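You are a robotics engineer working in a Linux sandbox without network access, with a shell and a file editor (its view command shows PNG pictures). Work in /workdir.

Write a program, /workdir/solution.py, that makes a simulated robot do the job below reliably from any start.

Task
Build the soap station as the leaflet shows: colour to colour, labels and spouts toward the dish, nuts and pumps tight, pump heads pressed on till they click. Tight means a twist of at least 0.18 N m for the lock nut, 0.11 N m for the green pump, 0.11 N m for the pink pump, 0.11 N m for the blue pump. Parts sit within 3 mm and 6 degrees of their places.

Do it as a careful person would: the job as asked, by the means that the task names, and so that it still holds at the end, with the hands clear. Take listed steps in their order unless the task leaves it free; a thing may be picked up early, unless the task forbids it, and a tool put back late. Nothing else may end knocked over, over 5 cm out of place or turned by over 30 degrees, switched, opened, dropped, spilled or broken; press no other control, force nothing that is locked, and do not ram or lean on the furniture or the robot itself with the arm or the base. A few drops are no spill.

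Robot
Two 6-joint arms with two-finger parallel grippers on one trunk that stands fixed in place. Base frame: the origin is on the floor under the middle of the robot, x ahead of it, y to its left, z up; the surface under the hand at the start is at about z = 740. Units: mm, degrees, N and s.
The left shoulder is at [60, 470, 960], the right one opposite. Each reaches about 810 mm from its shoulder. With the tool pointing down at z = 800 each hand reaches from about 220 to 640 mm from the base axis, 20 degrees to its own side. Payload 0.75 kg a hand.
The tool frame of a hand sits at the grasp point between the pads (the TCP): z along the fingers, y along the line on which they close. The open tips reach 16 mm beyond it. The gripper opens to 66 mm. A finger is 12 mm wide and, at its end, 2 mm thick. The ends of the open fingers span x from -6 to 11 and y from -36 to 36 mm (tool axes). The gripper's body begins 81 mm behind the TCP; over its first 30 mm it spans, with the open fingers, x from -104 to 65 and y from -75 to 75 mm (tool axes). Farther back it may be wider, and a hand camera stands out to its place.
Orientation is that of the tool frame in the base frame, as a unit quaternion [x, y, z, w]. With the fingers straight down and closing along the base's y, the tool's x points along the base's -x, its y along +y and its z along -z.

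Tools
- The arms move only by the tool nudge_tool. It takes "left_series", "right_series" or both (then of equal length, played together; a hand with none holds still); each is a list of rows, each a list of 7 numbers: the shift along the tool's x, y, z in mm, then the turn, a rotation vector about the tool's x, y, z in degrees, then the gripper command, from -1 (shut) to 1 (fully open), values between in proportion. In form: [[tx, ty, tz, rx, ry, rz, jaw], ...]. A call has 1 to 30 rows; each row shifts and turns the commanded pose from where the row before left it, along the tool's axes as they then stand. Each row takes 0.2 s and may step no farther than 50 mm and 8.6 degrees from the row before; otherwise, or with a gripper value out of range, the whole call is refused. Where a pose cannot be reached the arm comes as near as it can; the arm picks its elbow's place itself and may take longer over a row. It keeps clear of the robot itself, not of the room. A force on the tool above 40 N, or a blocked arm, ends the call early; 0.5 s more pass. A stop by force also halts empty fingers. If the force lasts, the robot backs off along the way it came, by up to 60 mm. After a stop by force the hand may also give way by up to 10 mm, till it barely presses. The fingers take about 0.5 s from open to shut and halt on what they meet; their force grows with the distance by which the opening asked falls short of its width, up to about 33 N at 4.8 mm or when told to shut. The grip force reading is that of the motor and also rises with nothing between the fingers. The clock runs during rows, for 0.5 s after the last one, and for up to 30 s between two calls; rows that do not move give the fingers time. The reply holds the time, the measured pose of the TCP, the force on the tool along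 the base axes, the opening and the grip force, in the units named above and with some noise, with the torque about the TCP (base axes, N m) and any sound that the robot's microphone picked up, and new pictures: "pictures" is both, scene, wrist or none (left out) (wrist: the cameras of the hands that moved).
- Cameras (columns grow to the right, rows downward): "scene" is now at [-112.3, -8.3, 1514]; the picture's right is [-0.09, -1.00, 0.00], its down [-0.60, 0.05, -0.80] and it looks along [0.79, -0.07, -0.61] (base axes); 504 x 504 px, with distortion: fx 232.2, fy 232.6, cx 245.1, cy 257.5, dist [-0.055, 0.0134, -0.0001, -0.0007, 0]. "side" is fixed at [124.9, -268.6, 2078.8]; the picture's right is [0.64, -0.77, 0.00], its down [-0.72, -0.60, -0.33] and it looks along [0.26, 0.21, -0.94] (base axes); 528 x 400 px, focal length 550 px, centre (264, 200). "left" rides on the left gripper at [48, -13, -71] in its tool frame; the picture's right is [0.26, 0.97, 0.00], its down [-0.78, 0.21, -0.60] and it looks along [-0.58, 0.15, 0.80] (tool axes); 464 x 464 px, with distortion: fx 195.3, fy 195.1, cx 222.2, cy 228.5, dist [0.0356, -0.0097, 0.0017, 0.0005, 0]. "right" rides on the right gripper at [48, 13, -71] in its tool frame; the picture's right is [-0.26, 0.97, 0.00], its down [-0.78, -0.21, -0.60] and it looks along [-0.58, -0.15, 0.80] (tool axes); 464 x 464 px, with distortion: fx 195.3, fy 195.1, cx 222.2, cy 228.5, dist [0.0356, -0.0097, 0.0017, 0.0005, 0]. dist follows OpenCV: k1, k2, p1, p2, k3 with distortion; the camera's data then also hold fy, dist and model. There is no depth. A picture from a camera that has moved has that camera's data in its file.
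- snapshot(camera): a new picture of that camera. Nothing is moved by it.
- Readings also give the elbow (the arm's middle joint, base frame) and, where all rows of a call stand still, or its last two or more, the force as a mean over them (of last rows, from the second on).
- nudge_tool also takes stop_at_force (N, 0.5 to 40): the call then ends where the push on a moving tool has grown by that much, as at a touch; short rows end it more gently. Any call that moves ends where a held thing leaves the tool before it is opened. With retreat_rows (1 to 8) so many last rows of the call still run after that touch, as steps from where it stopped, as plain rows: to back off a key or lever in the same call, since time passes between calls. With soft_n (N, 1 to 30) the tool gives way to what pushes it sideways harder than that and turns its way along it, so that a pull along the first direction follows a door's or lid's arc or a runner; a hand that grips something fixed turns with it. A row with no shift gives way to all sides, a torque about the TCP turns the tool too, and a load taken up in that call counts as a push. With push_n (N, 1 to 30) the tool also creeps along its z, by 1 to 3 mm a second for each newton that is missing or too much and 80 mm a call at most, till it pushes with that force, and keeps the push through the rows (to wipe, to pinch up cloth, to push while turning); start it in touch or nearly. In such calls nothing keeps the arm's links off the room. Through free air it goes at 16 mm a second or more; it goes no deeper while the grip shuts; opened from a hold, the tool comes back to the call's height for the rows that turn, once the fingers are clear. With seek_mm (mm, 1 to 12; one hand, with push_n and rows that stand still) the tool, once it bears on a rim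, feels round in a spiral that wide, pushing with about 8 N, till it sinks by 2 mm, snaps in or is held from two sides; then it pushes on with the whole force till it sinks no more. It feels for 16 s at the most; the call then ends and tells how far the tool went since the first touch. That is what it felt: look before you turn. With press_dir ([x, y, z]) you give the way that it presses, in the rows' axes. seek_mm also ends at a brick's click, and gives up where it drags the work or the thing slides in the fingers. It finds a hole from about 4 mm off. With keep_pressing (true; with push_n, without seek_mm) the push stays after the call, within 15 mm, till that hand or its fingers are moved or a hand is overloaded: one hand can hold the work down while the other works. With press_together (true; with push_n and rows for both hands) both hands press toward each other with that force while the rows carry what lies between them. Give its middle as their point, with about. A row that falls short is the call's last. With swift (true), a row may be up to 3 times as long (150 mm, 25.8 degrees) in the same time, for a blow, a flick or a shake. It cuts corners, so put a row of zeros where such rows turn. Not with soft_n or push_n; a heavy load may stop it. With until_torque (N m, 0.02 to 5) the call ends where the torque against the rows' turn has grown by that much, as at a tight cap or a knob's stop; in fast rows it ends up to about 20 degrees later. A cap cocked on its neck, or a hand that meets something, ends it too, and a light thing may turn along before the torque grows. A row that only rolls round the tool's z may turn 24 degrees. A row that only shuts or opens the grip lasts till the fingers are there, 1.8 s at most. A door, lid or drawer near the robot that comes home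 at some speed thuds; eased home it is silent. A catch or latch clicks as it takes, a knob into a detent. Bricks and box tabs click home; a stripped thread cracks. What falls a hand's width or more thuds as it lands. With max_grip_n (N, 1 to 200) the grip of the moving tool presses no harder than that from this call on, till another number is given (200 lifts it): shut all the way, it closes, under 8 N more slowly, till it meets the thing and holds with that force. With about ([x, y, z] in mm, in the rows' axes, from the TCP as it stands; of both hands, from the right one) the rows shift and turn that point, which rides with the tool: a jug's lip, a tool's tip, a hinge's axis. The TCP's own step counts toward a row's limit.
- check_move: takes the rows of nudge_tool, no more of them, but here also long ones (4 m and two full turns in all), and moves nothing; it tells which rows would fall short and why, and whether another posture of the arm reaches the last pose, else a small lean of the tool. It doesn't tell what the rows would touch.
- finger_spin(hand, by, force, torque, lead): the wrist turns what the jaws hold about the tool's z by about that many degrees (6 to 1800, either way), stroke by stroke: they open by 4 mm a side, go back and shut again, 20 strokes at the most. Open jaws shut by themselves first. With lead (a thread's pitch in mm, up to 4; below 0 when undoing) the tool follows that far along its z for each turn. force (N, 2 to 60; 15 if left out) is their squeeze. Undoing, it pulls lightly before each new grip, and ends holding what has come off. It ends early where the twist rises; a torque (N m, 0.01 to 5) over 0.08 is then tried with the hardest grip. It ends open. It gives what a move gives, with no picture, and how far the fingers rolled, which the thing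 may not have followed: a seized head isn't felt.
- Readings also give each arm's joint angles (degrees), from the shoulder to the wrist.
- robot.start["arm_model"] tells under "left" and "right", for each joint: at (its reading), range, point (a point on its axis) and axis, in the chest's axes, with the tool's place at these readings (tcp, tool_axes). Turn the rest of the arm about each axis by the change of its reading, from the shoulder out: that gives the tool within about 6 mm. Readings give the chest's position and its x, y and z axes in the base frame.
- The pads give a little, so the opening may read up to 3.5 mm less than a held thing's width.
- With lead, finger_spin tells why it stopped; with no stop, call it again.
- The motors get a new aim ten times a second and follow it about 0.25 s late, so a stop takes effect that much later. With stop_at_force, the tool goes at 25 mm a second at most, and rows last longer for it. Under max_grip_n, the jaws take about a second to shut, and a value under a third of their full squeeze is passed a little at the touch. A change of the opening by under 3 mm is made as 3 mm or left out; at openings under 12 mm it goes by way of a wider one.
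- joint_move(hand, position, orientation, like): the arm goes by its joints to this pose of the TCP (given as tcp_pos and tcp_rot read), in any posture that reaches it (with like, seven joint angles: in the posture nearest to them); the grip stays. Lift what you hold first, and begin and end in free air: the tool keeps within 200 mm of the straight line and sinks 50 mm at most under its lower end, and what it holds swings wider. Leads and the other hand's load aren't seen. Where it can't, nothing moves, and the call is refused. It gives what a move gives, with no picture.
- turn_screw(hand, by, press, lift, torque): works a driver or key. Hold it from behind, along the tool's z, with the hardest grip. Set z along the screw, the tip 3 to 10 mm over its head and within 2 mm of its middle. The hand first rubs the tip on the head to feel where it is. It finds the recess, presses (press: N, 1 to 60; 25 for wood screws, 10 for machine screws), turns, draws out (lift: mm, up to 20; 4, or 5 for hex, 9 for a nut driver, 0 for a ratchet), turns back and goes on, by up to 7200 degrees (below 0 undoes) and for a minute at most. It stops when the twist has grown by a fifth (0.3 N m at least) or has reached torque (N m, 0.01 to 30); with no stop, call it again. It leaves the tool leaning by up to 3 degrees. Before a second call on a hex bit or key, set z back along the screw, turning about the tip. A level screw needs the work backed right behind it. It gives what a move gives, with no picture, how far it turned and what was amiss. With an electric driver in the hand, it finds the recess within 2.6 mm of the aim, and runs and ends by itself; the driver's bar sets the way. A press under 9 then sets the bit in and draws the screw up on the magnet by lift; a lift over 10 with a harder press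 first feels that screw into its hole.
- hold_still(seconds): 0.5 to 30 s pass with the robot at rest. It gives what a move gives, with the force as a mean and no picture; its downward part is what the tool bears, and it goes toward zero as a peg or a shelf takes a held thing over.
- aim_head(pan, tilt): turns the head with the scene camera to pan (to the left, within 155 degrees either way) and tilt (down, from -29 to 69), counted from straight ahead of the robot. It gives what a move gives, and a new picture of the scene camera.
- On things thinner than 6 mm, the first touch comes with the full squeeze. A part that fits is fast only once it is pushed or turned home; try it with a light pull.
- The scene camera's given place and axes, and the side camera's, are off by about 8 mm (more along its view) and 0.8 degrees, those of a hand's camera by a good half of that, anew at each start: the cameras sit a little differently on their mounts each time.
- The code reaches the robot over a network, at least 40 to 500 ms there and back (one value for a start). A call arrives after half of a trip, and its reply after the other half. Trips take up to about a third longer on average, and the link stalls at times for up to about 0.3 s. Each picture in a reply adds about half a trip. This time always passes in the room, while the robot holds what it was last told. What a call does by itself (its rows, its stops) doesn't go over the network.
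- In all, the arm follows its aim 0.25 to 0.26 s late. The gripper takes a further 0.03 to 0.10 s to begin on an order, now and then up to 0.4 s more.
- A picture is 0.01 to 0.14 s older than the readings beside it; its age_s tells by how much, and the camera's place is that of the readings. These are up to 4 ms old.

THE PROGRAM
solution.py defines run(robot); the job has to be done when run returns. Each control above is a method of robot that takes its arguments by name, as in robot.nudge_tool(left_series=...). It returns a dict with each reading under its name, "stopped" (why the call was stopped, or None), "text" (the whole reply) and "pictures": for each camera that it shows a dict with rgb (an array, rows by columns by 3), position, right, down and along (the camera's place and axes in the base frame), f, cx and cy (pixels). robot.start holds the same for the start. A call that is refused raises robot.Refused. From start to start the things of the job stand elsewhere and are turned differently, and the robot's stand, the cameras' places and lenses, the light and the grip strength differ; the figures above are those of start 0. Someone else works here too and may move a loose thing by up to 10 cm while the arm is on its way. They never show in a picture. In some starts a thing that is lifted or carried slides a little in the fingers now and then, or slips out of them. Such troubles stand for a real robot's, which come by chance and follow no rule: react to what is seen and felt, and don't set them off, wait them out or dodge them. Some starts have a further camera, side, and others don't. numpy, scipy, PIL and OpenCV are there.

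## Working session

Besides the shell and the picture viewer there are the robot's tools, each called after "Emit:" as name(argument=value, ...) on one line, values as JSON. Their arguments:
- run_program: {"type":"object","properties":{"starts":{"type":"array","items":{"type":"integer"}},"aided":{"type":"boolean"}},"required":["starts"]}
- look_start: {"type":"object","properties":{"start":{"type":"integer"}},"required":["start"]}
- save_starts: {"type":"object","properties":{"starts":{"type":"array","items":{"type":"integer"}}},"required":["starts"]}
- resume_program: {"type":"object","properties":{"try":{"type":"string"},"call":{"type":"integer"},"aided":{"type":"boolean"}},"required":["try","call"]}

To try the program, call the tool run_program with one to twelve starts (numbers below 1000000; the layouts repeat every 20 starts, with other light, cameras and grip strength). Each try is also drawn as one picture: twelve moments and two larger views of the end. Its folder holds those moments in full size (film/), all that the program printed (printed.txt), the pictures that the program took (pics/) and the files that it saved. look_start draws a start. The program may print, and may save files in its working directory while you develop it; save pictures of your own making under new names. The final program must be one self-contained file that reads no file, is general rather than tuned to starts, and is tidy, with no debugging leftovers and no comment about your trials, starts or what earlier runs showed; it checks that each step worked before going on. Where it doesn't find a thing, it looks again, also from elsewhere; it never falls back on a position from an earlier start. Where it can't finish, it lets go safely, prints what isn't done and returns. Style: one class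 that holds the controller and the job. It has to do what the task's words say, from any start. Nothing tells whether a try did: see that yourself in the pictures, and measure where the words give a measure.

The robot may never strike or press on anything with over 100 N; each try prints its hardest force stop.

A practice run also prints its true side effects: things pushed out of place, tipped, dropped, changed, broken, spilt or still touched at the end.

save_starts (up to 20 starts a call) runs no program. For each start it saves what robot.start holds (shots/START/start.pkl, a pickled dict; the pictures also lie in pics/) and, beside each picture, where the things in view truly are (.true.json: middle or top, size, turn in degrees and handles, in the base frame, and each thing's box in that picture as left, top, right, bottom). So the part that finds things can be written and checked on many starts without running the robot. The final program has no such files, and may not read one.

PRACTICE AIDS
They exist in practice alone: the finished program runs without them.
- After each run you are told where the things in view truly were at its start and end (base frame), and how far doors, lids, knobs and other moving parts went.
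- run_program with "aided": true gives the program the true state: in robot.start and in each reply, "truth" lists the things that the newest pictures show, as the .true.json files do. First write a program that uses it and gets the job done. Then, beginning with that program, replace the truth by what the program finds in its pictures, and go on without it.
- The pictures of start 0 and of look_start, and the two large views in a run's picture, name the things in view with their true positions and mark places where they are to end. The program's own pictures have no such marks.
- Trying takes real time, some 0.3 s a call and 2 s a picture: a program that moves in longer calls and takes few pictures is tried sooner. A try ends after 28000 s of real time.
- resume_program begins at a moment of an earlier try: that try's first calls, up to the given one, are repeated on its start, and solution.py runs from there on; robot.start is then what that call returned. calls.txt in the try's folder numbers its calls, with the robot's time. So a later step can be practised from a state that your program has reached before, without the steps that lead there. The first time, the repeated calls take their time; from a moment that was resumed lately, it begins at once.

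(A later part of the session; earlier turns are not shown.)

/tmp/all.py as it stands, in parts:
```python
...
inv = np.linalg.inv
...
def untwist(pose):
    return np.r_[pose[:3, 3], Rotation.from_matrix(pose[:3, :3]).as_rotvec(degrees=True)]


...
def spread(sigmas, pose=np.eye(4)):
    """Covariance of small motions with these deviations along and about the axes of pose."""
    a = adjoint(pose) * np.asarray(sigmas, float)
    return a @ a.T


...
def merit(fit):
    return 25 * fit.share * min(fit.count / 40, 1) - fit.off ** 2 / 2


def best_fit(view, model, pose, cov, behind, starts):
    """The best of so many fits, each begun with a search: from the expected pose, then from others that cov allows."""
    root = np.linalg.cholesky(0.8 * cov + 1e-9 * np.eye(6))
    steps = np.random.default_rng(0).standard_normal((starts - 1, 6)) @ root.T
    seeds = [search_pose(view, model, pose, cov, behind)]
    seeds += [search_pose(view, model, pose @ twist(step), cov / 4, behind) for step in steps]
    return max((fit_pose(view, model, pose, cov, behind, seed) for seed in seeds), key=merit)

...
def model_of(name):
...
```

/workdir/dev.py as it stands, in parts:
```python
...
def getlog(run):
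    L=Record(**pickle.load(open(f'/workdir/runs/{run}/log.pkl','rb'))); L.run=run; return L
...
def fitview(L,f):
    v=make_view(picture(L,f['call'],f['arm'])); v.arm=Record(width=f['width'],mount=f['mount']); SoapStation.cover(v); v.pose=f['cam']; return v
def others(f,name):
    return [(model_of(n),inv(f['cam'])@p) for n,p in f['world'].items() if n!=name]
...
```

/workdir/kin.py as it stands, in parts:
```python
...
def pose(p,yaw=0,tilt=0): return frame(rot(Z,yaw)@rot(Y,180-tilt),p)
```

View /workdir/v/a.png

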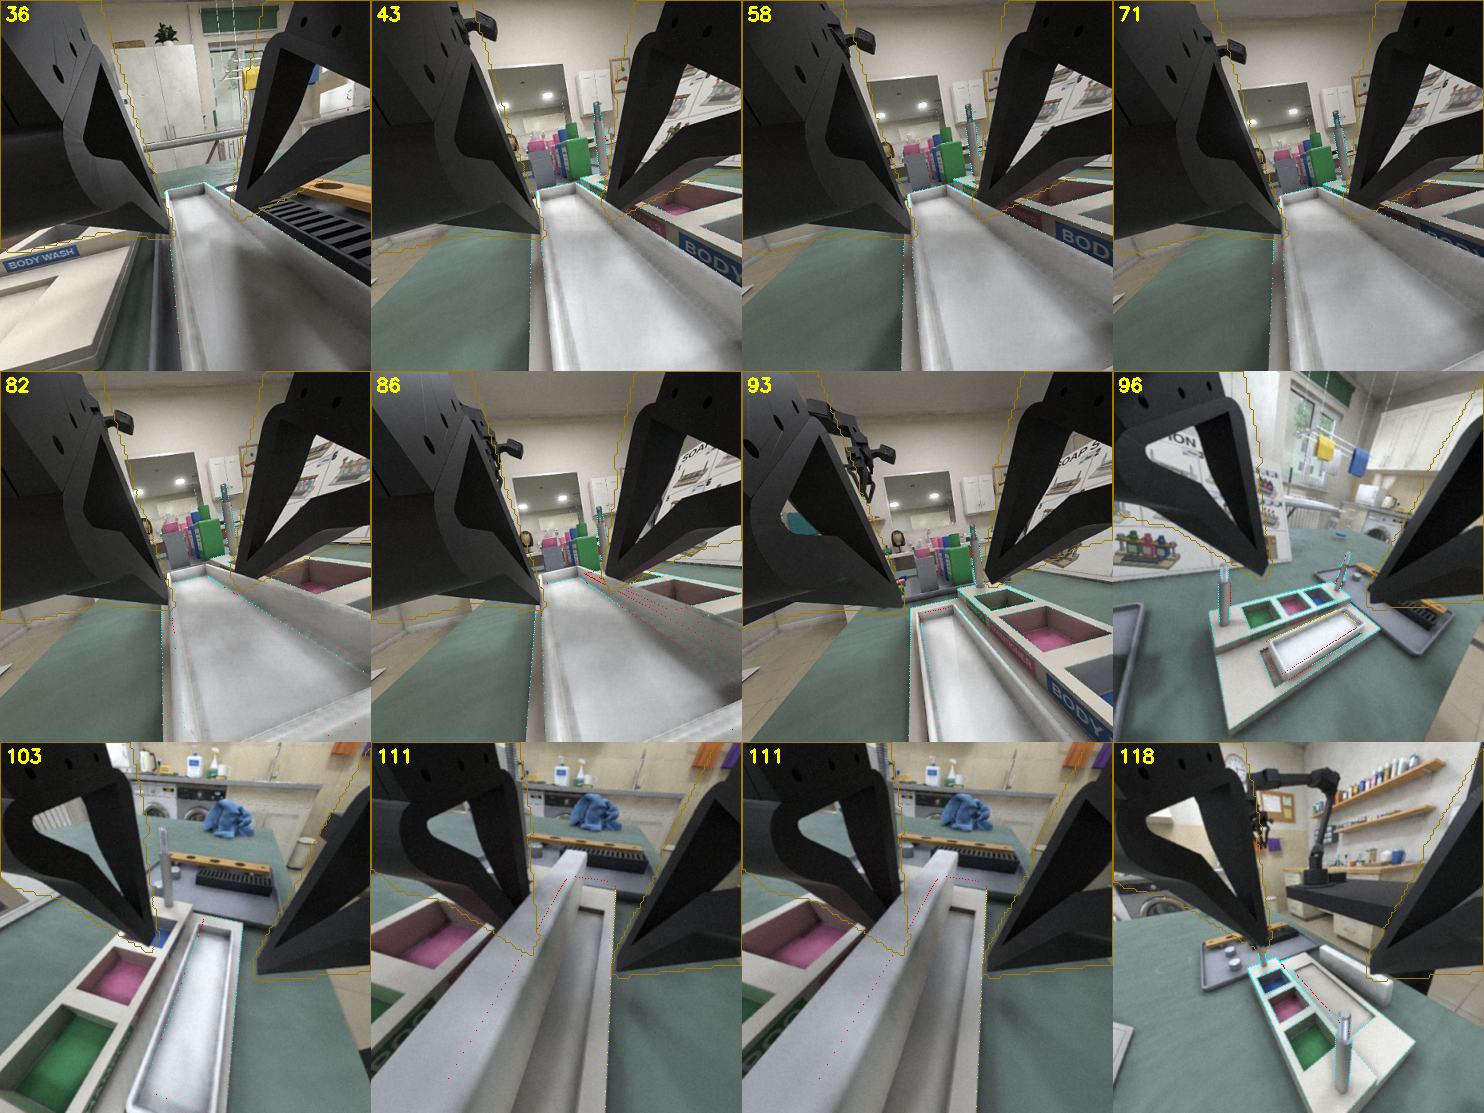

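```bash
cd /workdir && cat > t64.py <<'E'
import glob,re,sys
num=lambda t:[float(x) for x in re.findall(r'-?\d+\.\d*(?:e[-+]?\d+)?',t)]
for f in sorted(glob.glob('runs/0[34]*/trace.txt')):
    run=f.split('/')[1]; cur=None
    if int(run[:3])<34: continue
    for l in open(f):
        w=l.split()
        if len(w)<3: continue
        t=' '.join(w[2:])
        if w[2]=='plan' and sys.argv[1] in t: cur=[run[1:3]+'/'+run[-3:],'t'+w[-1]]; z=None
        elif cur is None: continue
        elif w[2]=='fit' and sys.argv[1] in t and 'H' in ''.join(cur[2:]):
            v=num(t.split('[')[1])
            if abs(v[4])>1 or abs(v[0])>1: cur.append('(x%.0f p%.0f)'%(v[0],v[4]))
        elif w[2]=='fit' and 'stand' in t and ('crept' in t or 'SLID' in t) and 'H' in ''.join(cur[2:]): v=num(t.split('[')[1]); cur.append('{%.0f,%.0f}'%(v[0],v[1]))
        elif w[2]=='hover': v=num(t); cur.append('| H%.0f,%.0f'%(v[0],v[1]))
        elif w[2]=='sunk': z=num(t); cur=cur[:-1] if cur[-1][0]=='>' else cur; cur.append('>%.0f'%z[2])
        elif w[2]=='sought': v=num(t); cur.append('S%.0f,%.0f,%.0f'%tuple(v[:3]))
        elif w[2]=='down': v=num(t); cur.append('d%.0f,%.0f,%.0f'%tuple(v[:3]))
        elif w[2]=='left' or w[2]=='TROUBLE':
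            s=' '.join(cur)
            if s.count('H')>1 or 'S' in s or w[2]=='TROUBLE': print(s, t[:34] if w[2]=='TROUBLE' else 'OK')
            cur=None
E
python t64.py dish; python - <<'E'
from dev import *
L=getlog('048_start332')
f=[f for f in L.fits if f['call']==103][0]; v=fitview(L,f); M=model_of('dish')
print(untwist(inv(f['world']['stand'])@f['cam']@f['expected']))
for sig in ((1,1,1,1,1,2),(2,2,2,1,1,2),(5,5,2,1,1,4)):
    g=best_fit(v,M,f['expected'],spread(sig),others(f,'dish'),1); print(sig,g.share,g.count,merit(g),untwist(inv(f['expected'])@g.pose))
S=model_of('stand'); e=inv(f['cam'])@f['world']['stand']; g=best_fit(v,S,e,spread((3,3,3,1,1,1)),others(f,'stand'),1); print('stand',g.share,g.count,untwist(inv(e)@g.pose))
e2=g.pose@inv(e)@f['expected']
for sig in ((1,1,1,1,1,2),(2,2,1,1,1,2),(5,5,1,1,1,4)):
    g=best_fit(v,M,e2,spread(sig),others(f,'dish'),1); print(sig,g.share,g.count,merit(g),untwist(inv(e2)@g.pose))
E
sed -n 58,116p src/g_survey.py
```

```text
37/221 t10 | H1,1 >2 d1,0,2 S2,2,-1 d2,2,-0 {0,1} OK
37/222 t40 | H1,0 >6 S2,0,8 (x-0 p2) | H-1,1 >1 d-0,0,1 OK
37/224 t30 | H-2,-0 >6 S0,-0,4 S0,1,-2 d0,0,-2 {3,-1} OK
37/226 t40 | H1,-1 >6 S3,0,6 (x-2 p1) | H-1,-0 >11 S2,1,5 S-1,-2,-0 d-2,-3,-1 {-1,-2} OK
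37/228 t40 TROUBLE the dish is not where it w
37/228 t40 | H-0,-1 >6 S5,-0,4 d10,4,10 (x-1 p4) | H0,1 >6 S2,-1,0 d3,-1,-1 {-2,-1} OK
37/236 t30 | H-0,-0 >4 S-2,2,-1 d-3,2,-1 {5,-2} OK
37/238 t30 | H0,0 >3 S-0,-1,-1 d-1,-1,-1 {-3,-0} OK
37/239 t20 TROUBLE the right arm was stopped:
40/243 t30 | H0,0 >3 S3,1,1 d4,5,13 (x-0 p1) | H-1,-0 >6 S1,-2,3 d3,4,12 {-1,-1} | H0,-1 >6 S3,0,-0 d3,0,6 (x-3 p3) | H0,1 >7 S1,0,4 d3,4,10 TROUBLE the dish does not go in
40/243 t30 TROUBLE the dish has moved
40/249 t10 | H1,-0 >5 S-1,-1,5 (x2 p1) | H2,0 >8 S0,0,7 S6,-1,7 (x2 p-1) (x2 p0) (x-12 p3) | H-14,-1 >4 S6,-1,3 d9,-4,12 (x2 p3) | H1,-1 >6 S-11,-0,3 d-12,0,3 S-12,-0,2 d-10,-1,4 TROUBLE the dish does not go in
40/252 t40 | H-0,-1 >6 S3,-1,0 d7,-7,16 | H0,0 >1 d2,-1,0 {-1,1} OK
40/253 t10 | H1,0 >3 S3,-1,-0 d3,-1,5 (x1 p0) (x-1 p2) | H-0,0 >3 S1,1,-1 d1,1,1 {2,-1} OK
40/257 t30 | H0,0 >6 S-6,2,5 S-4,9,3 d-5,6,4 {-6,-2} | H-1,0 >6 S4,-1,4 S11,-1,3 d11,-0,5 | H-1,-1 >7 S4,0,3 d8,4,15 (x-1 p3) | H1,0 >6 S-2,-2,2 d-2,-2,1 {-3,-2} OK
42/261 t10 | H2,1 >3 S3,0,1 d6,3,14 | H1,1 >5 S2,-0,1 d6,2,14 | H-0,-1 >2 d3,-0,0 OK
42/264 t30 | H0,1 >3 S1,1,-1 d0,1,-1 {2,-1} (x1 p-0) OK
42/269 t10 | H-0,1 >5 S2,1,2 d0,1,2 {-1,1} OK
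42/271 t40 | H0,-1 >6 S1,1,3 d3,-2,11 {2,-1} (x-1 p2) | H-0,1 >1 d3,-0,0 OK
42/278 t30 | H0,-2 >9 S4,-2,0 d4,-2,1 OK
48/332 t40 | H0,-0 >6 S3,-5,5 S1,-6,4 {3,-1} (x-1 p3) | H0,2 >6 S4,0,2 d4,-1,6 (x-1 p2) | H-2,0 >7 S-3,1,4 S-1,1,4 {5,-2} (x5 p4) | H1,0 >-1 d-1,1,-6 OK
48/332 t10 TROUBLE the dish is not in the fin
48/332 t20 TROUBLE the dish is not in the fin
48/335 t40 | H1,-0 >6 S-3,0,0 d-3,-1,6 | H0,-1 >7 S-2,1,4 d-1,1,1 OK
48/340 t40 | H-0,1 >3 S-6,-0,1 d-9,0,11 (x2 p-8) | H-1,-0 >3 S-6,0,-2 d-6,1,-1 OK
48/344 t30 | H0,-0 >5 S-1,1,-1 d-4,1,0 {5,-1} OK
48/349 t10 | H0,-1 >2 d0,-0,2 S1,1,-1 d1,0,-1 OK
[   9.05  -34.04   19.79    0.38    0.35 -178.57]
(1, 1, 1, 1, 1, 2) 0.8740794137576228 85.69911261805245 19.684366908100493 [-0.02 -0.22 -2.05  0.22  0.17  0.05]
(2, 2, 2, 1, 1, 2) 0.8746094224130576 85.69737860637537 21.199951896086763 [-0.07 -0.26 -2.29  0.06  0.04  0.06]
(5, 5, 2, 1, 1, 4) 0.8351597970449569 89.67730567505825 14.74265035077628 [-10.4    6.32  -0.69  -0.09   2.48  -0.97]
stand 0.8891340061031521 295.7206590874319 [ 0.21  0.06  0.04  0.12  0.08 -0.04]
(1, 1, 1, 1, 1, 2) 0.8738333480281095 85.64008890147694 19.718528288681483 [-0.03 -0.23 -2.02  0.21  0.24  0.09]
(2, 2, 1, 1, 1, 2) 0.8727976300416612 85.4574592849532 19.72108792822496 [-0.15 -0.24 -2.02  0.17  0.24  0.09]
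(5, 5, 1, 1, 1, 4) 0.7603387101111836 81.61308467415628 14.02865322268358 [-10.1    6.2   -0.04  -0.05   2.07  -1.04]
    def locate(self, name, views, centre, radius, cell=2, tries=4, raised=0):
        """The best fit of a thing to these pictures, within radius of centre and lying so much above the floor."""
        model, kind, fits = model_of(name), kind_of(name), []
        floor = (TRAY_FLOOR if kind else TABLE) + raised
        others = self.bodies(self.things.get(name), *(arm.held for arm in self.arms))
        solids = [body for body in others if kind and all(body[0] is not tray.model for tray in self.trays)]

        def vacant(pose):
            return gap_to(np.vstack([place(pose, model.skin[::3]), place(pose, model.centre)]), solids, 0) > -4

        def attempt(seed, rest):
            fit = fit_views(views, model, seed, (1.5 * cell, 1.5 * cell, 2, 0.5, 0.5, 4), others)
            rise = fit.pose[2, 3] - rest[2, 3] - floor
            if vacant(fit.pose):
                fits.append(Record(**vars(fit), rest=rest,
                                   score=fit.share * min(fit.count * cell / 120, 1) - 0.004 * abs(rise)))

        for rest in kind.poses if kind else [np.eye(4)]:
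            seeds = likely_poses(views, model, shift(z=floor) @ rest, centre, radius, cell)
            for seed in itertools.islice(filter(vacant, seeds), tries):
                attempt(seed, rest)
        if not fits:
            return Record(share=0.0, count=0)
        best = max(fits, key=lambda fit: fit.score)
        for along in (-9, -4.5, 4.5, 9) if model.size > 60 else ():
            attempt(best.pose @ shift(along), best.rest)
        best = max(fits, key=lambda fit: fit.score)
        note('locate', name, 'share %.2f n %d' % (best.share, best.count), untwist(best.pose), raised)
        leaning = fit_freely(views, model, best.pose, others) if kind else best
        if leaning.share > best.share + 0.07 and vacant(leaning.pose):
            best = leaning
        if raised or best is leaning and kind:
            return Record(pose=best.pose, share=best.share, count=best.count, sigmas=(2, 2, 2, 2, 2, 2))
        flat = upright(*best.pose[:2, 3], self.floor_at(best.pose[:3, 3]) if kind else TABLE,
                       yaw_of(best.pose @ inv(best.rest)))
        return Record(pose=flat @ best.rest, share=best.share, count=best.count, sigmas=(2.5, 2.5, 0.5, 0.3, 0.3, 2))

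    def search(self, name, centre, views=()):
        """Finds a thing in these pictures, else in new ones, taken round centre and then ever farther from it."""
        kind, stand = kind_of(name), self.things['stand'].pose[:3, 3]
        cell, least = (2, kind.plain) if kind else (3, 0.55)
        spots = [centre] * (1 + bool(views))
        spots += [centre + 190 * heading(angle) for angle in (90, -90, 180, 0, 135, -135, 45, -45)]
        for spot in spots:
            spot = np.r_[spot[:2], TABLE + 25]
            views = self.posed(views or list(self.look_round(self.nearest_arm(spot), spot, 5, (270, 330))))
            self.check_trays(views)
            fits = [self.locate(name, views, spot, 170, cell)] if views else []
            if fits and kind and name in self.things and fits[0].share < least + 0.15 and norm(spot - stand) < 220:
                fits += [self.locate(name, views, stand, 130, raised=raised) for raised in STAND_LEVELS]
            fit = max((fit for fit in fits if fit.count > 60), key=lambda fit: fit.share, default=None)
            if fit and fit.share > least:
                thing = self.add_thing(name, fit.pose, fit.sigmas)
                if name.endswith('bottle'):
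                    self.find_label(thing, views)
                return thing
            views = ()
        raise Trouble(f'the {name} is not to be found')
```

```bash
cd /workdir && ls && wc -l src/*.py && cat build.py
```

```text
a1.py
a2.py
a3.py
a4.py
a5.py
build.py
cal.pkl
dev.py
dev_tail.py
e1.py
ed.py
fake.py
final_043.py
final_045.py
final_047.py
fits.pkl
full.py
jf.py
jt.py
kin.py
lint.py
m1.py
pics
q1.py
q10.py
q11.py
q12.py
q13.py
q14.py
q15.py
q2.py
q3.py
q4.py
q5.py
q6.py
q7.py
q8.py
q9.py
ref_final.py
replay.pkl
replay.py
runs
same.py
shots
solution.py
src
src_025
src_026
src_027
src_028
src_033
src_037
src_042
src_043
src_043pre
src_045
src_047
start0
sv.py
t1.py
t10.py
t11.py
t12.py
t13.py
t14.py
t15.py
t16.py
t17.py
t18.py
t19.py
t2.py
t20.py
t21.py
t22.py
t23.py
t24.py
t25.py
t26.py
t27.py
t28.py
t29.py
t3.py
t30.py
t31.py
t32.py
t33.py
t34.py
t35.py
t36.py
t37.py
t38.py
t39.py
t4.py
t40.py
t41.py
t42.py
t43.py
t44.py
t45.py
t46.py
t47.py
t48.py
t49.py
t5.py
t50.py
t51.py
t52.py
t53.py
t54.py
t55.py
t56.py
t6.py
t60.py
t61.py
t62.py
t63.py
t64.py
t7.py
t8.py
t9.py
tools.py
tr.py
tr.sh
v
wrap.py
x1.py
x10.py
x11.py
x12.py
x13.py
x14.py
x15.py
x16.py
x2.py
x3.py
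x4.py
x5.py
x6.py
x7.py
x8.py
x9.py
   129 src/a_geom.py
   291 src/b_vision.py
    92 src/b_xsearch.py
   143 src/c_things.py
   189 src/d_arm.py
   359 src/e_core.py
   212 src/f_handle.py
   170 src/g_fasten.py
   167 src/g_stand.py
   236 src/g_survey.py
   355 src/h_job.py
     2 src/z_run.py
  2345 total
"""build.py final | build.py EXP.py [RUN CALL]"""
import sys,glob,pickle,zlib,base64
src='\n\n'.join(open(f).read() if not open(f).read().startswith('    ') else '\0'+open(f).read() for f in sorted(glob.glob('/workdir/src/[a-z]_*.py'))).replace('\n\n\0','\n')
if sys.argv[1]!='final':
    state=''
    if len(sys.argv)>2:
        state=base64.b64encode(zlib.compress(pickle.load(open(f'runs/{sys.argv[2]}/log.pkl','rb'))['states'][int(sys.argv[3])])).decode()
    src+=open('/workdir/dev_tail.py').read()+'\n\nSTATE = %r\nBASE = %d\n\n'%(state,int(sys.argv[3]) if state else 0)+open(sys.argv[1]).read()
if sys.argv[1]=='final':
    import re
    src=''.join(l for l in src.splitlines(True) if not re.match(r'\s*(note\(|self\.checkpoint\()',l))
    src=re.sub(r'\n{4,}','\n\n\n',src)
compile(src,'solution.py','exec'); open('/workdir/solution.py','w').write(src); print(len(src.split('\n')),'lines')
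```

```bash
cd /workdir && cat src/h_job.py
```

```text
    # ------------------------------------------------------------ the job

    def off_seat(self, thing, pose=None):
        seat = self.pose_of(self.things['stand']) @ thing.seat
        return untwist(inv(seat) @ (self.pose_of(thing) if pose is None else pose))

    def sits(self, thing, pose):
        """Whether a thing at this pose lies in its place on the stand, or ready to be screwed or pressed down there."""
        off, kind = self.off_seat(thing, pose), thing.kind
        turned = 0 if kind.rest else abs(off[5])
        rise = off[2] - kind.rest - 1.5 if kind.rest else off[2] + abs(off[4]) * RAD * thing.model.corners[:, 0].max()
        return norm(off[:2]) < (4 if kind.rest else 2.8) and rise < 3.2 and norm(off[3:5]) < 6 and turned < 5

    def beyond_stand(self, thing):
        """How far a thing's middle lies outside the stand's outline."""
        middle = place(inv(self.pose_of(self.things['stand'])) @ self.pose_of(thing), thing.model.centre)
        return (np.abs(middle[:2]) - STAND_HALF).max()

    def free_spots(self, thing):
        """Poses in, between and just beside the trays in which a thing can rest with room round it."""
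        points, spots = self.obstacles(thing), []
        rests = [rest for rest in thing.kind.poses if abs(place(rest, thing.model.corners)[:, 2].min()) < 1.5]
        low, high = sorted(tray.pose[1, 3] for tray in self.trays)
        for rest, _ in itertools.product(rests, range(1500)):
            x, y, yaw = self.rng.uniform((self.front + 45, low - 90, 0), (self.front + 285, high + 200, 360))
            spot = upright(x, y, self.floor_at((x, y, TABLE)), yaw) @ rest
            if place(spot, thing.model.corners)[:, 0].min() > self.front + 30 and all(
                    gap_to(points, [(thing.model, shift(z=z) @ spot)], 14) >= 14 for z in (0, 35, 70)):
                spots.append(spot)
        if thing.parent is not None and thing.kind.lift < 50 and self.floor_at(thing.origin[:3, 3]) == TRAY_FLOOR:
            spots.append(thing.origin)
        if not spots:
            raise Trouble(f'there is no room for the {thing.name}')
        return np.array(spots)

    def plan_relay(self, thing, goals, arms, choice):
        """The best way to set a thing down where it can be taken on to one of the goals, or at least stood up."""
        kind, start, spots = thing.kind, None if thing.parent else self.pose_of(thing), self.free_spots(thing)
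        first, second = (np.array([grip.pose for grip in ways]) for ways in (choice, kind.grips))
        there = [(0 if start is None else self.awkwardness(arm, start @ first, 30))
                 + self.awkwardness(arm, spots[:, None] @ first, 30) for arm in arms]
        onward = [self.awkwardness(arm, spots[:, None] @ second, kind.lift) + np.minimum(
            self.awkwardness(arm, np.array(goals)[:, None] @ second, self.headroom(thing)).min(0),
            [15 + grip.tilt ** 2 / 400 for grip in kind.grips]) for arm in self.arms]
        standing = [spot for spot in spots if spot[2, 2] > 0.7 > self.pose_of(thing)[2, 2]][:12]
        outside = 1.5 * np.array([self.floor_at(spot[:3, 3]) == TABLE for spot in spots])
        hopes, way = np.min(there, (0, 2)) + np.minimum(np.min(onward, (0, 2)), 30) + outside, Record(cost=np.inf)
        for k in itertools.takewhile(lambda k: hopes[k] < way.cost - 0.5, np.argsort(hopes)[:40]):
            other = self.plan(thing, start, [spots[k]], arms, choice)
            if other.cost < way.cost:
                further = max(self.plan(thing, shift(y=y) @ spots[k], goals, self.arms).cost for y in (-4, 4))
                if further > 15 and standing:
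                    further = min(further, 12 + self.plan(thing, spots[k], standing, self.arms).cost)
                other.cost += outside[k] + min(further, 30)
            way = min(way, other, key=lambda way: way.cost)
        return way

    def relay(self, thing, way):
        """Carries a thing to a free spot and sets it down."""
        def above(height):
            return shift(z=height) @ way.goal @ inv(thing.pose)

        note('relay', thing.name, way.cost, way.arm.name, way.grip.tilt, way.grip.width, untwist(way.goal))
        arm = self.fetch(thing, way)
        self.see(self.travel(arm, above(30), look=True), thing)
        self.set_down(arm, way.goal, above)

    def give_back(self, arm):
        """Sets the held thing down where it was taken, foot first, with the hand turned as it was then."""
        thing = arm.held
        foot, lift = thing.model.corners[:, 2].min() * Z, thing.kind.lift

        def above(height):
            point = foot * height / lift
            aside = place(thing.origin, point) - place(thing.taken @ thing.pose, point)
            return shift(*aside + height * Z) @ thing.taken

        note('give back', thing.name)
        self.see(self.travel(arm, above(lift + 10), look=True), thing)
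        self.steer(arm, lambda: above(lift), [thing], place(thing.pose, foot), 1.5, 2)
        self.set_down(arm, thing.origin, above)

    def set_down(self, arm, spot, above):
        """Lowers the held thing onto a spot and lets go; above(height) is the tool's pose with it that high up."""
        thing = arm.held
        self.slide(arm, above(8), 8)
        self.lower(arm, (self.pose_of(arm) - above(0))[2, 3], 4, 2)
        view = self.release(arm, thing, None, spot, np.ones(6))
        self.see(view, self.add_thing(thing.name, spot, (3, 3, 0.7, 0.7, 0.7, 5)))

    def shoves(self, thing, arm, way):
        """The ways to push a thing along a heading with the shut fingers, as far as there is room for both."""
        skin, others, points = place(thing.pose, thing.model.skin), self.obstacles(thing), self.obstacles()
        spot = np.r_[place(thing.pose, 9 * Z)[:2], self.floor_at(thing.pose[:3, 3]) + 7]
        for yaw, tilt in itertools.product(bearing(way) + np.array([0, -25, 25]), (0, 20, 35, 42, 49)):
            tool, far = pinch(spot, yaw, tilt), 0
            while gap_to(skin, hand_at(tool, 0), 4) < 4:
                tool = shift(*-2 * way) @ tool
            cost = self.awkwardness(arm, tool[None], 30)[0] + self.hindrance(arm, tool, 0, points)
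            while cost < 8 and far < 60 and gap_to(others, [(thing.model, shift(*way * far) @ thing.pose)], 0) > -2:
                if self.clearance(arm, self.joints_for(arm, shift(*way * (far + 7)) @ tool), others, 0, limit=2) < 2:
                    break
                far += 3
            if far > 10:
                yield Record(arm=arm, tool=tool, way=way, far=far, cost=cost - far / 4)

    def shove(self, thing):
        """Pushes a thing that cannot be gripped where it lies to where it has more room."""
        arm, best = self.nearest_arm(thing.pose[:3, 3]), Record(cost=np.inf)
        choice = [*thing.kind.grips, *thing.kind.makeshifts]
        for angle in range(0, 360, 20):
            for push in sorted(self.shoves(thing, arm, heading(angle)), key=lambda push: push.cost)[:1]:
                end = shift(*push.way * push.far) @ thing.pose
                push.cost += min(self.plan(thing, end, [end], [arm], choice).cost, 25)
                note('shove?', angle, push.far, push.cost, push.tool[:3, 2])
                best = min(best, push, key=lambda push: push.cost)
        if best.cost == np.inf:
            raise Trouble(f'the {thing.name} cannot be got at')
        hold, arm.jaw = inv(thing.pose) @ best.tool, -1.0
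        self.see(self.travel(arm, withdrawn(best.tool, 70), look=True), thing)
        self.steer(arm, lambda: withdrawn(thing.pose @ hold, 25), [thing], tolerance=1.5)
        self.steer(arm, lambda: thing.pose @ hold, [thing], tolerance=1.5, tries=1)
        self.level(arm, best.tool[2, 3])
        start = self.pose_of(arm)
        self.slide(arm, shift(*best.way * (best.far + 4)) @ start, 5)
        self.slide(arm, start, 12)
        self.rise(arm, 70)
        self.search(thing.name, thing.pose[:3, 3] + best.way * best.far)

    def fetch(self, thing, way):
        """Takes a thing as planned, unless the plan's arm already holds it."""
        if not way.arm.held:
            self.make_room(way.arm)
            self.take(way.arm, thing, way.grip)
        return way.arm

    def put(self, step):
        """Carries a thing to its seat on the stand, or else prepares for that.

        What has not gone in is set down and taken anew; a pump, being hard to set down, gets more tries first.
        """
        stand, thing, pump = self.things['stand'], self.things[step.name], step.name.endswith('pump')
        goals = [self.pose_of(stand) @ step.seat @ turn(Z, yaw) for yaw in range(0, 360, thing.model.period or 15)]
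        if thing.parent is None:
            arms, choice, lying = self.arms, [*thing.kind.grips, *thing.kind.makeshifts], thing.pose[2, 2] < 0.7
            way = self.plan(thing, thing.pose, goals, arms)
        else:
            present = Record(pose=inv(thing.pose), width=thing.parent.width, tilt=0, cost=0, back=0)
            arms, choice, lying = [thing.parent], [present], False
            way = self.plan(thing, None, goals, arms, choice) if pump and step.tries % 4 else Record(cost=np.inf)
        awkward = step.balked or way.cost > (4 if lying else DETOUR)
        detour = self.plan_relay(thing, goals, arms, choice) if awkward else Record(cost=np.inf)
        haste = -2 * DETOUR if step.balked else -3 if lying and step.tries < 4 else step.tries
        if way.cost < min(detour.cost + haste, 2 * DETOUR):
            note('plan', thing.name, way.cost, way.arm.name, way.grip.tilt)
            thing.seat = inv(self.pose_of(stand)) @ way.goal
            self.seat(self.fetch(thing, way), [self.things[name] for name in step.hosts])
            return
        if detour.cost < (np.inf if step.stuck or lying or thing.parent else 30):
            self.relay(thing, detour)
            step.stuck, step.balked = [], False
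            self.inspect(thing)
        elif thing.parent:
            self.give_back(thing.parent)
            step.balked = not pump
            self.inspect(thing)
        elif detour.cost < np.inf or not lying and len(step.stuck) < 2 and self.beyond_stand(thing) < 110:
            note('stuck', thing.name)
            step.stuck.append(self.pose_of(stand))
        elif lying or step.mishaps > 2:
            self.shove(thing)
        else:
            raise Trouble(f'the {thing.name} cannot be gripped')
        step.costs, step.detour = None, step.detour + DETOUR

    def seat(self, arm, hosts):
        """Brings the held thing over its seat, lowers it in and lets go; a head must click or be seen to sit."""
        stand, thing, kind = self.things['stand'], arm.held, arm.held.kind

        def above(height):
            offsets = [place(host.pose, host.model.corners[:, 2].max() * Z) - host.seat[:3, 3] for host in hosts]
            aside = np.mean(offsets or [ORIGIN], 0) * (1, 1, 0)
            return shift(z=height) @ self.pose_of(stand) @ shift(*aside) @ thing.seat @ inv(thing.pose)

        tube = -thing.model.corners[:, 2].min()
        if self.watch(self.travel(arm, above(kind.entry + tube + 22), look=True), stand, *hosts, thing)[0].lost:
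            raise Trouble('the stand is not where it was')
        if tube > 1:
            self.steer(arm, lambda: above(kind.entry + tube + 8), [stand, *hosts, thing],
                       place(thing.pose, -tube * Z), 2)
            self.watch(self.slide(arm, above(kind.entry + tube - 25), 8, look=True), stand, *hosts, thing)
        clicks = self.clicks
        self.insert(arm, above, [stand, *hosts])
        if kind is KINDS['head'] and not self.bear_down(arm, thing, clicks):
            fit = self.watch(self.play(arm, [arm.aim], look=True), stand, thing)[1]
            note('unclicked', self.off_seat(thing))
            if not (fit.good and self.sits(thing, self.pose_of(thing)) and self.off_seat(thing)[2] > -2.5):
                raise Trouble(f'the {thing.name} has missed its pump')
        pose = inv(self.pose_of(stand)) @ above(0 if thing.clicked else kind.rest) @ thing.pose
        self.watch(self.release(arm, thing, stand, pose, kind.play), stand, thing)
        note('left', self.off_seat(thing))

    def view_stand(self, count, *things):
        """Pictures of the stand and of these things on it, each with the stand's pose in it."""
        stand, views = self.things['stand'], []
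        centre = place(self.pose_of(stand), 50 * Z)
        for view in self.look_round(self.nearest_arm(centre), centre, count, (230, 290)):
            fit = self.watch(view, stand)[0]
            for thing in things:
                self.see(view, thing, thing.least)
            if fit.good:
                views.append(Record(**vars(view), stand=fit.pose))
        if len(views) < 2:
            raise Trouble('the stand is not where it was')
        return views

    def confirm(self, thing, views=()):
        """Compares a thing's place on the stand with other poses; if it clearly lies elsewhere, it counts as loose."""
        for again in (False, True):
            views = [*views, *self.view_stand(5)] if again or not views else views
            for view in views:
                view.pose = self.pose_of(self.things['stand']) @ inv(view.stand)
            home = fit_views(views, thing.model, self.pose_of(thing), thing.kind.play, self.bodies(thing))
            rival = fit_freely(views, thing.model, home.pose, self.bodies(thing))
            best = rival if rival.share > home.share + 0.09 else home
            note('confirm', thing.name, 'share %.2f' % home.share, self.off_seat(thing, home.pose), 'share %.2f' % rival.share, self.off_seat(thing, rival.pose))
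            if best.share > 0.45 and self.sits(thing, best.pose) or thing.twist or thing.clicked:
                return
        if best.share > thing.kind.plain:
            self.add_thing(thing.name, best.pose, (1, 1, 1, 1, 1, 2))
        else:
            self.search(thing.name, self.add_thing(thing.name, best.pose, np.ones(6)).pose[:3, 3], views)

    def done(self, step):
        thing = self.things[step.name]
        met = {'put': True, 'screw': self.tight(thing), 'press': thing.clicked, 'turn': abs(yaw_of(thing.pose)) < 2.5}
        return thing.parent is self.things['stand'] and met[step.action]

    def pending(self):
        return [step for panel in self.panels for step in panel if not self.done(step)]

    def advance(self):
        """Works on the first step that is not done, with the stand where the arms reach best."""
        steps = self.pending()
        step, thing, self.mishaps = steps[0], self.things[steps[0].name], steps[0].mishaps
        astray = thing.parent is None and self.beyond_stand(thing) < 5
        for _ in range(0 if astray or any(arm.held for arm in self.arms) else 8):
            goal = self.best_place(steps)
            if goal is None:
                break
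            self.shift_stand(goal)
        if step.action == 'put':
            self.put(step)
        elif step.action == 'screw':
            self.screw(thing)
        elif step.action == 'press':
            self.press(thing, step.tries > 1)
        else:
            self.align(thing)

    def clear_hands(self):
        """After a mishap: opens the fingers that carry nothing, and raises the hands."""
        for arm in self.arms:
            self.relax(arm)
            if arm.held and arm.width < max(arm.span - 5, arm.span / 3):
                self.add_thing(arm.held.name, self.pose_of(arm.held), np.ones(6))
                arm.held = None
            if not arm.held and arm.jaw == -1 and arm.width > 3:
                self.set_jaws(arm, arm.width + 12)
            if self.pose_of(arm)[2, 3] < 940:
                self.rise(arm, 50 + 45 * (arm.held is not None and arm.held.kind.lift > 50))

    def recover(self, step):
        """Finds out how things are after a step went wrong."""
        self.clear_hands()
        stand, thing = self.things['stand'], self.things[step.name]
        self.inspect(stand)
        if thing.parent is stand:
            self.confirm(thing)
        elif thing.parent is None:
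            was, step.costs = thing.pose[:3, 3], None
            if norm(self.search(thing.name, was).pose[:3, 3] - was) < 5:
                thing.least = 0.36
        else:
            self.make_room(thing.parent)
            self.cov[np.ix_(thing.slot, thing.slot)] += 0.3 * self.slack(thing)
            for view in self.look_round(thing.parent, place(self.pose_of(stand), 22 * Z), 3):
                self.watch(view, stand, thing)

    def review(self, panel):
        """Looks at what a panel of the leaflet has added, and takes up again what is amiss."""
        things = [self.things[step.name] for step in panel if step.action == 'put']
        for thing in things:
            self.loosen(thing.slot, thing.kind.play)
        views = self.view_stand(3, *things)
        self.check_trays(views)
        for thing in things:
            self.confirm(thing, views)
            if thing.name.endswith('bottle') and thing.parent and self.labels(thing, views)[0] < -0.5:
                if self.labels(thing, views + self.view_stand(5)).argmax():
                    self.find_label(self.add_thing(thing.name, self.pose_of(thing), np.ones(6)), views)

    def assemble(self):
        """Works through the leaflet; each panel is reviewed before the next one is begun."""
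        for panel in self.panels:
            troubled, step = False, panel[0]
            while not all(step.checked for step in panel):
                step = step if troubled else next((step for step in panel if not self.done(step)), panel[-1])
                step.tries += not troubled
                if step.tries + step.mishaps > 20:
                    raise Trouble(f'the {step.name} was tried too often')
                try:
                    if troubled:
                        self.recover(step)
                    elif not self.done(step):
                        self.advance()
                    else:
                        self.review(panel)
                        for other in panel:
                            other.checked = self.done(other)
                    troubled = False
                    self.checkpoint(step.action + ' ' + step.name)
                except Trouble as trouble:
                    note('TROUBLE', trouble)
                    troubled, step.mishaps = True, step.mishaps + 1

    def prepare(self):
        """Finds everything, and lays out the steps."""
        self.survey()
        pumps = sorted(COLOURS, key=lambda colour: self.things[colour + ' pump'].pose[2, 2] < 0.7)
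        self.panels, self.places = leaflet_steps(self.pockets, pumps), self.stand_places()
        self.checkpoint('surveyed')

    def retire(self):
        """Puts back what a hand still holds, and takes the hands away from the work."""
        self.clear_hands()
        for arm in self.arms:
            if arm.held:
                self.give_back(arm)
        for arm in self.arms:
            self.park(arm)

    def work(self):
        """Does the job; whatever ends it, the hands are cleared and what is left undone is printed."""
        try:
            self.prepare()
            self.assemble()
        except Exception as trouble:
            print('Stopped:', trouble)
        try:
            self.retire()
        except Exception as trouble:
            print('The hands could not be cleared:', trouble)
        left = ', '.join(f'{step.action} {step.name}' for step in self.pending()) if self.panels else 'all of the job'
        print(f'Not done: {left}.' if left else 'The soap station is built.')
```

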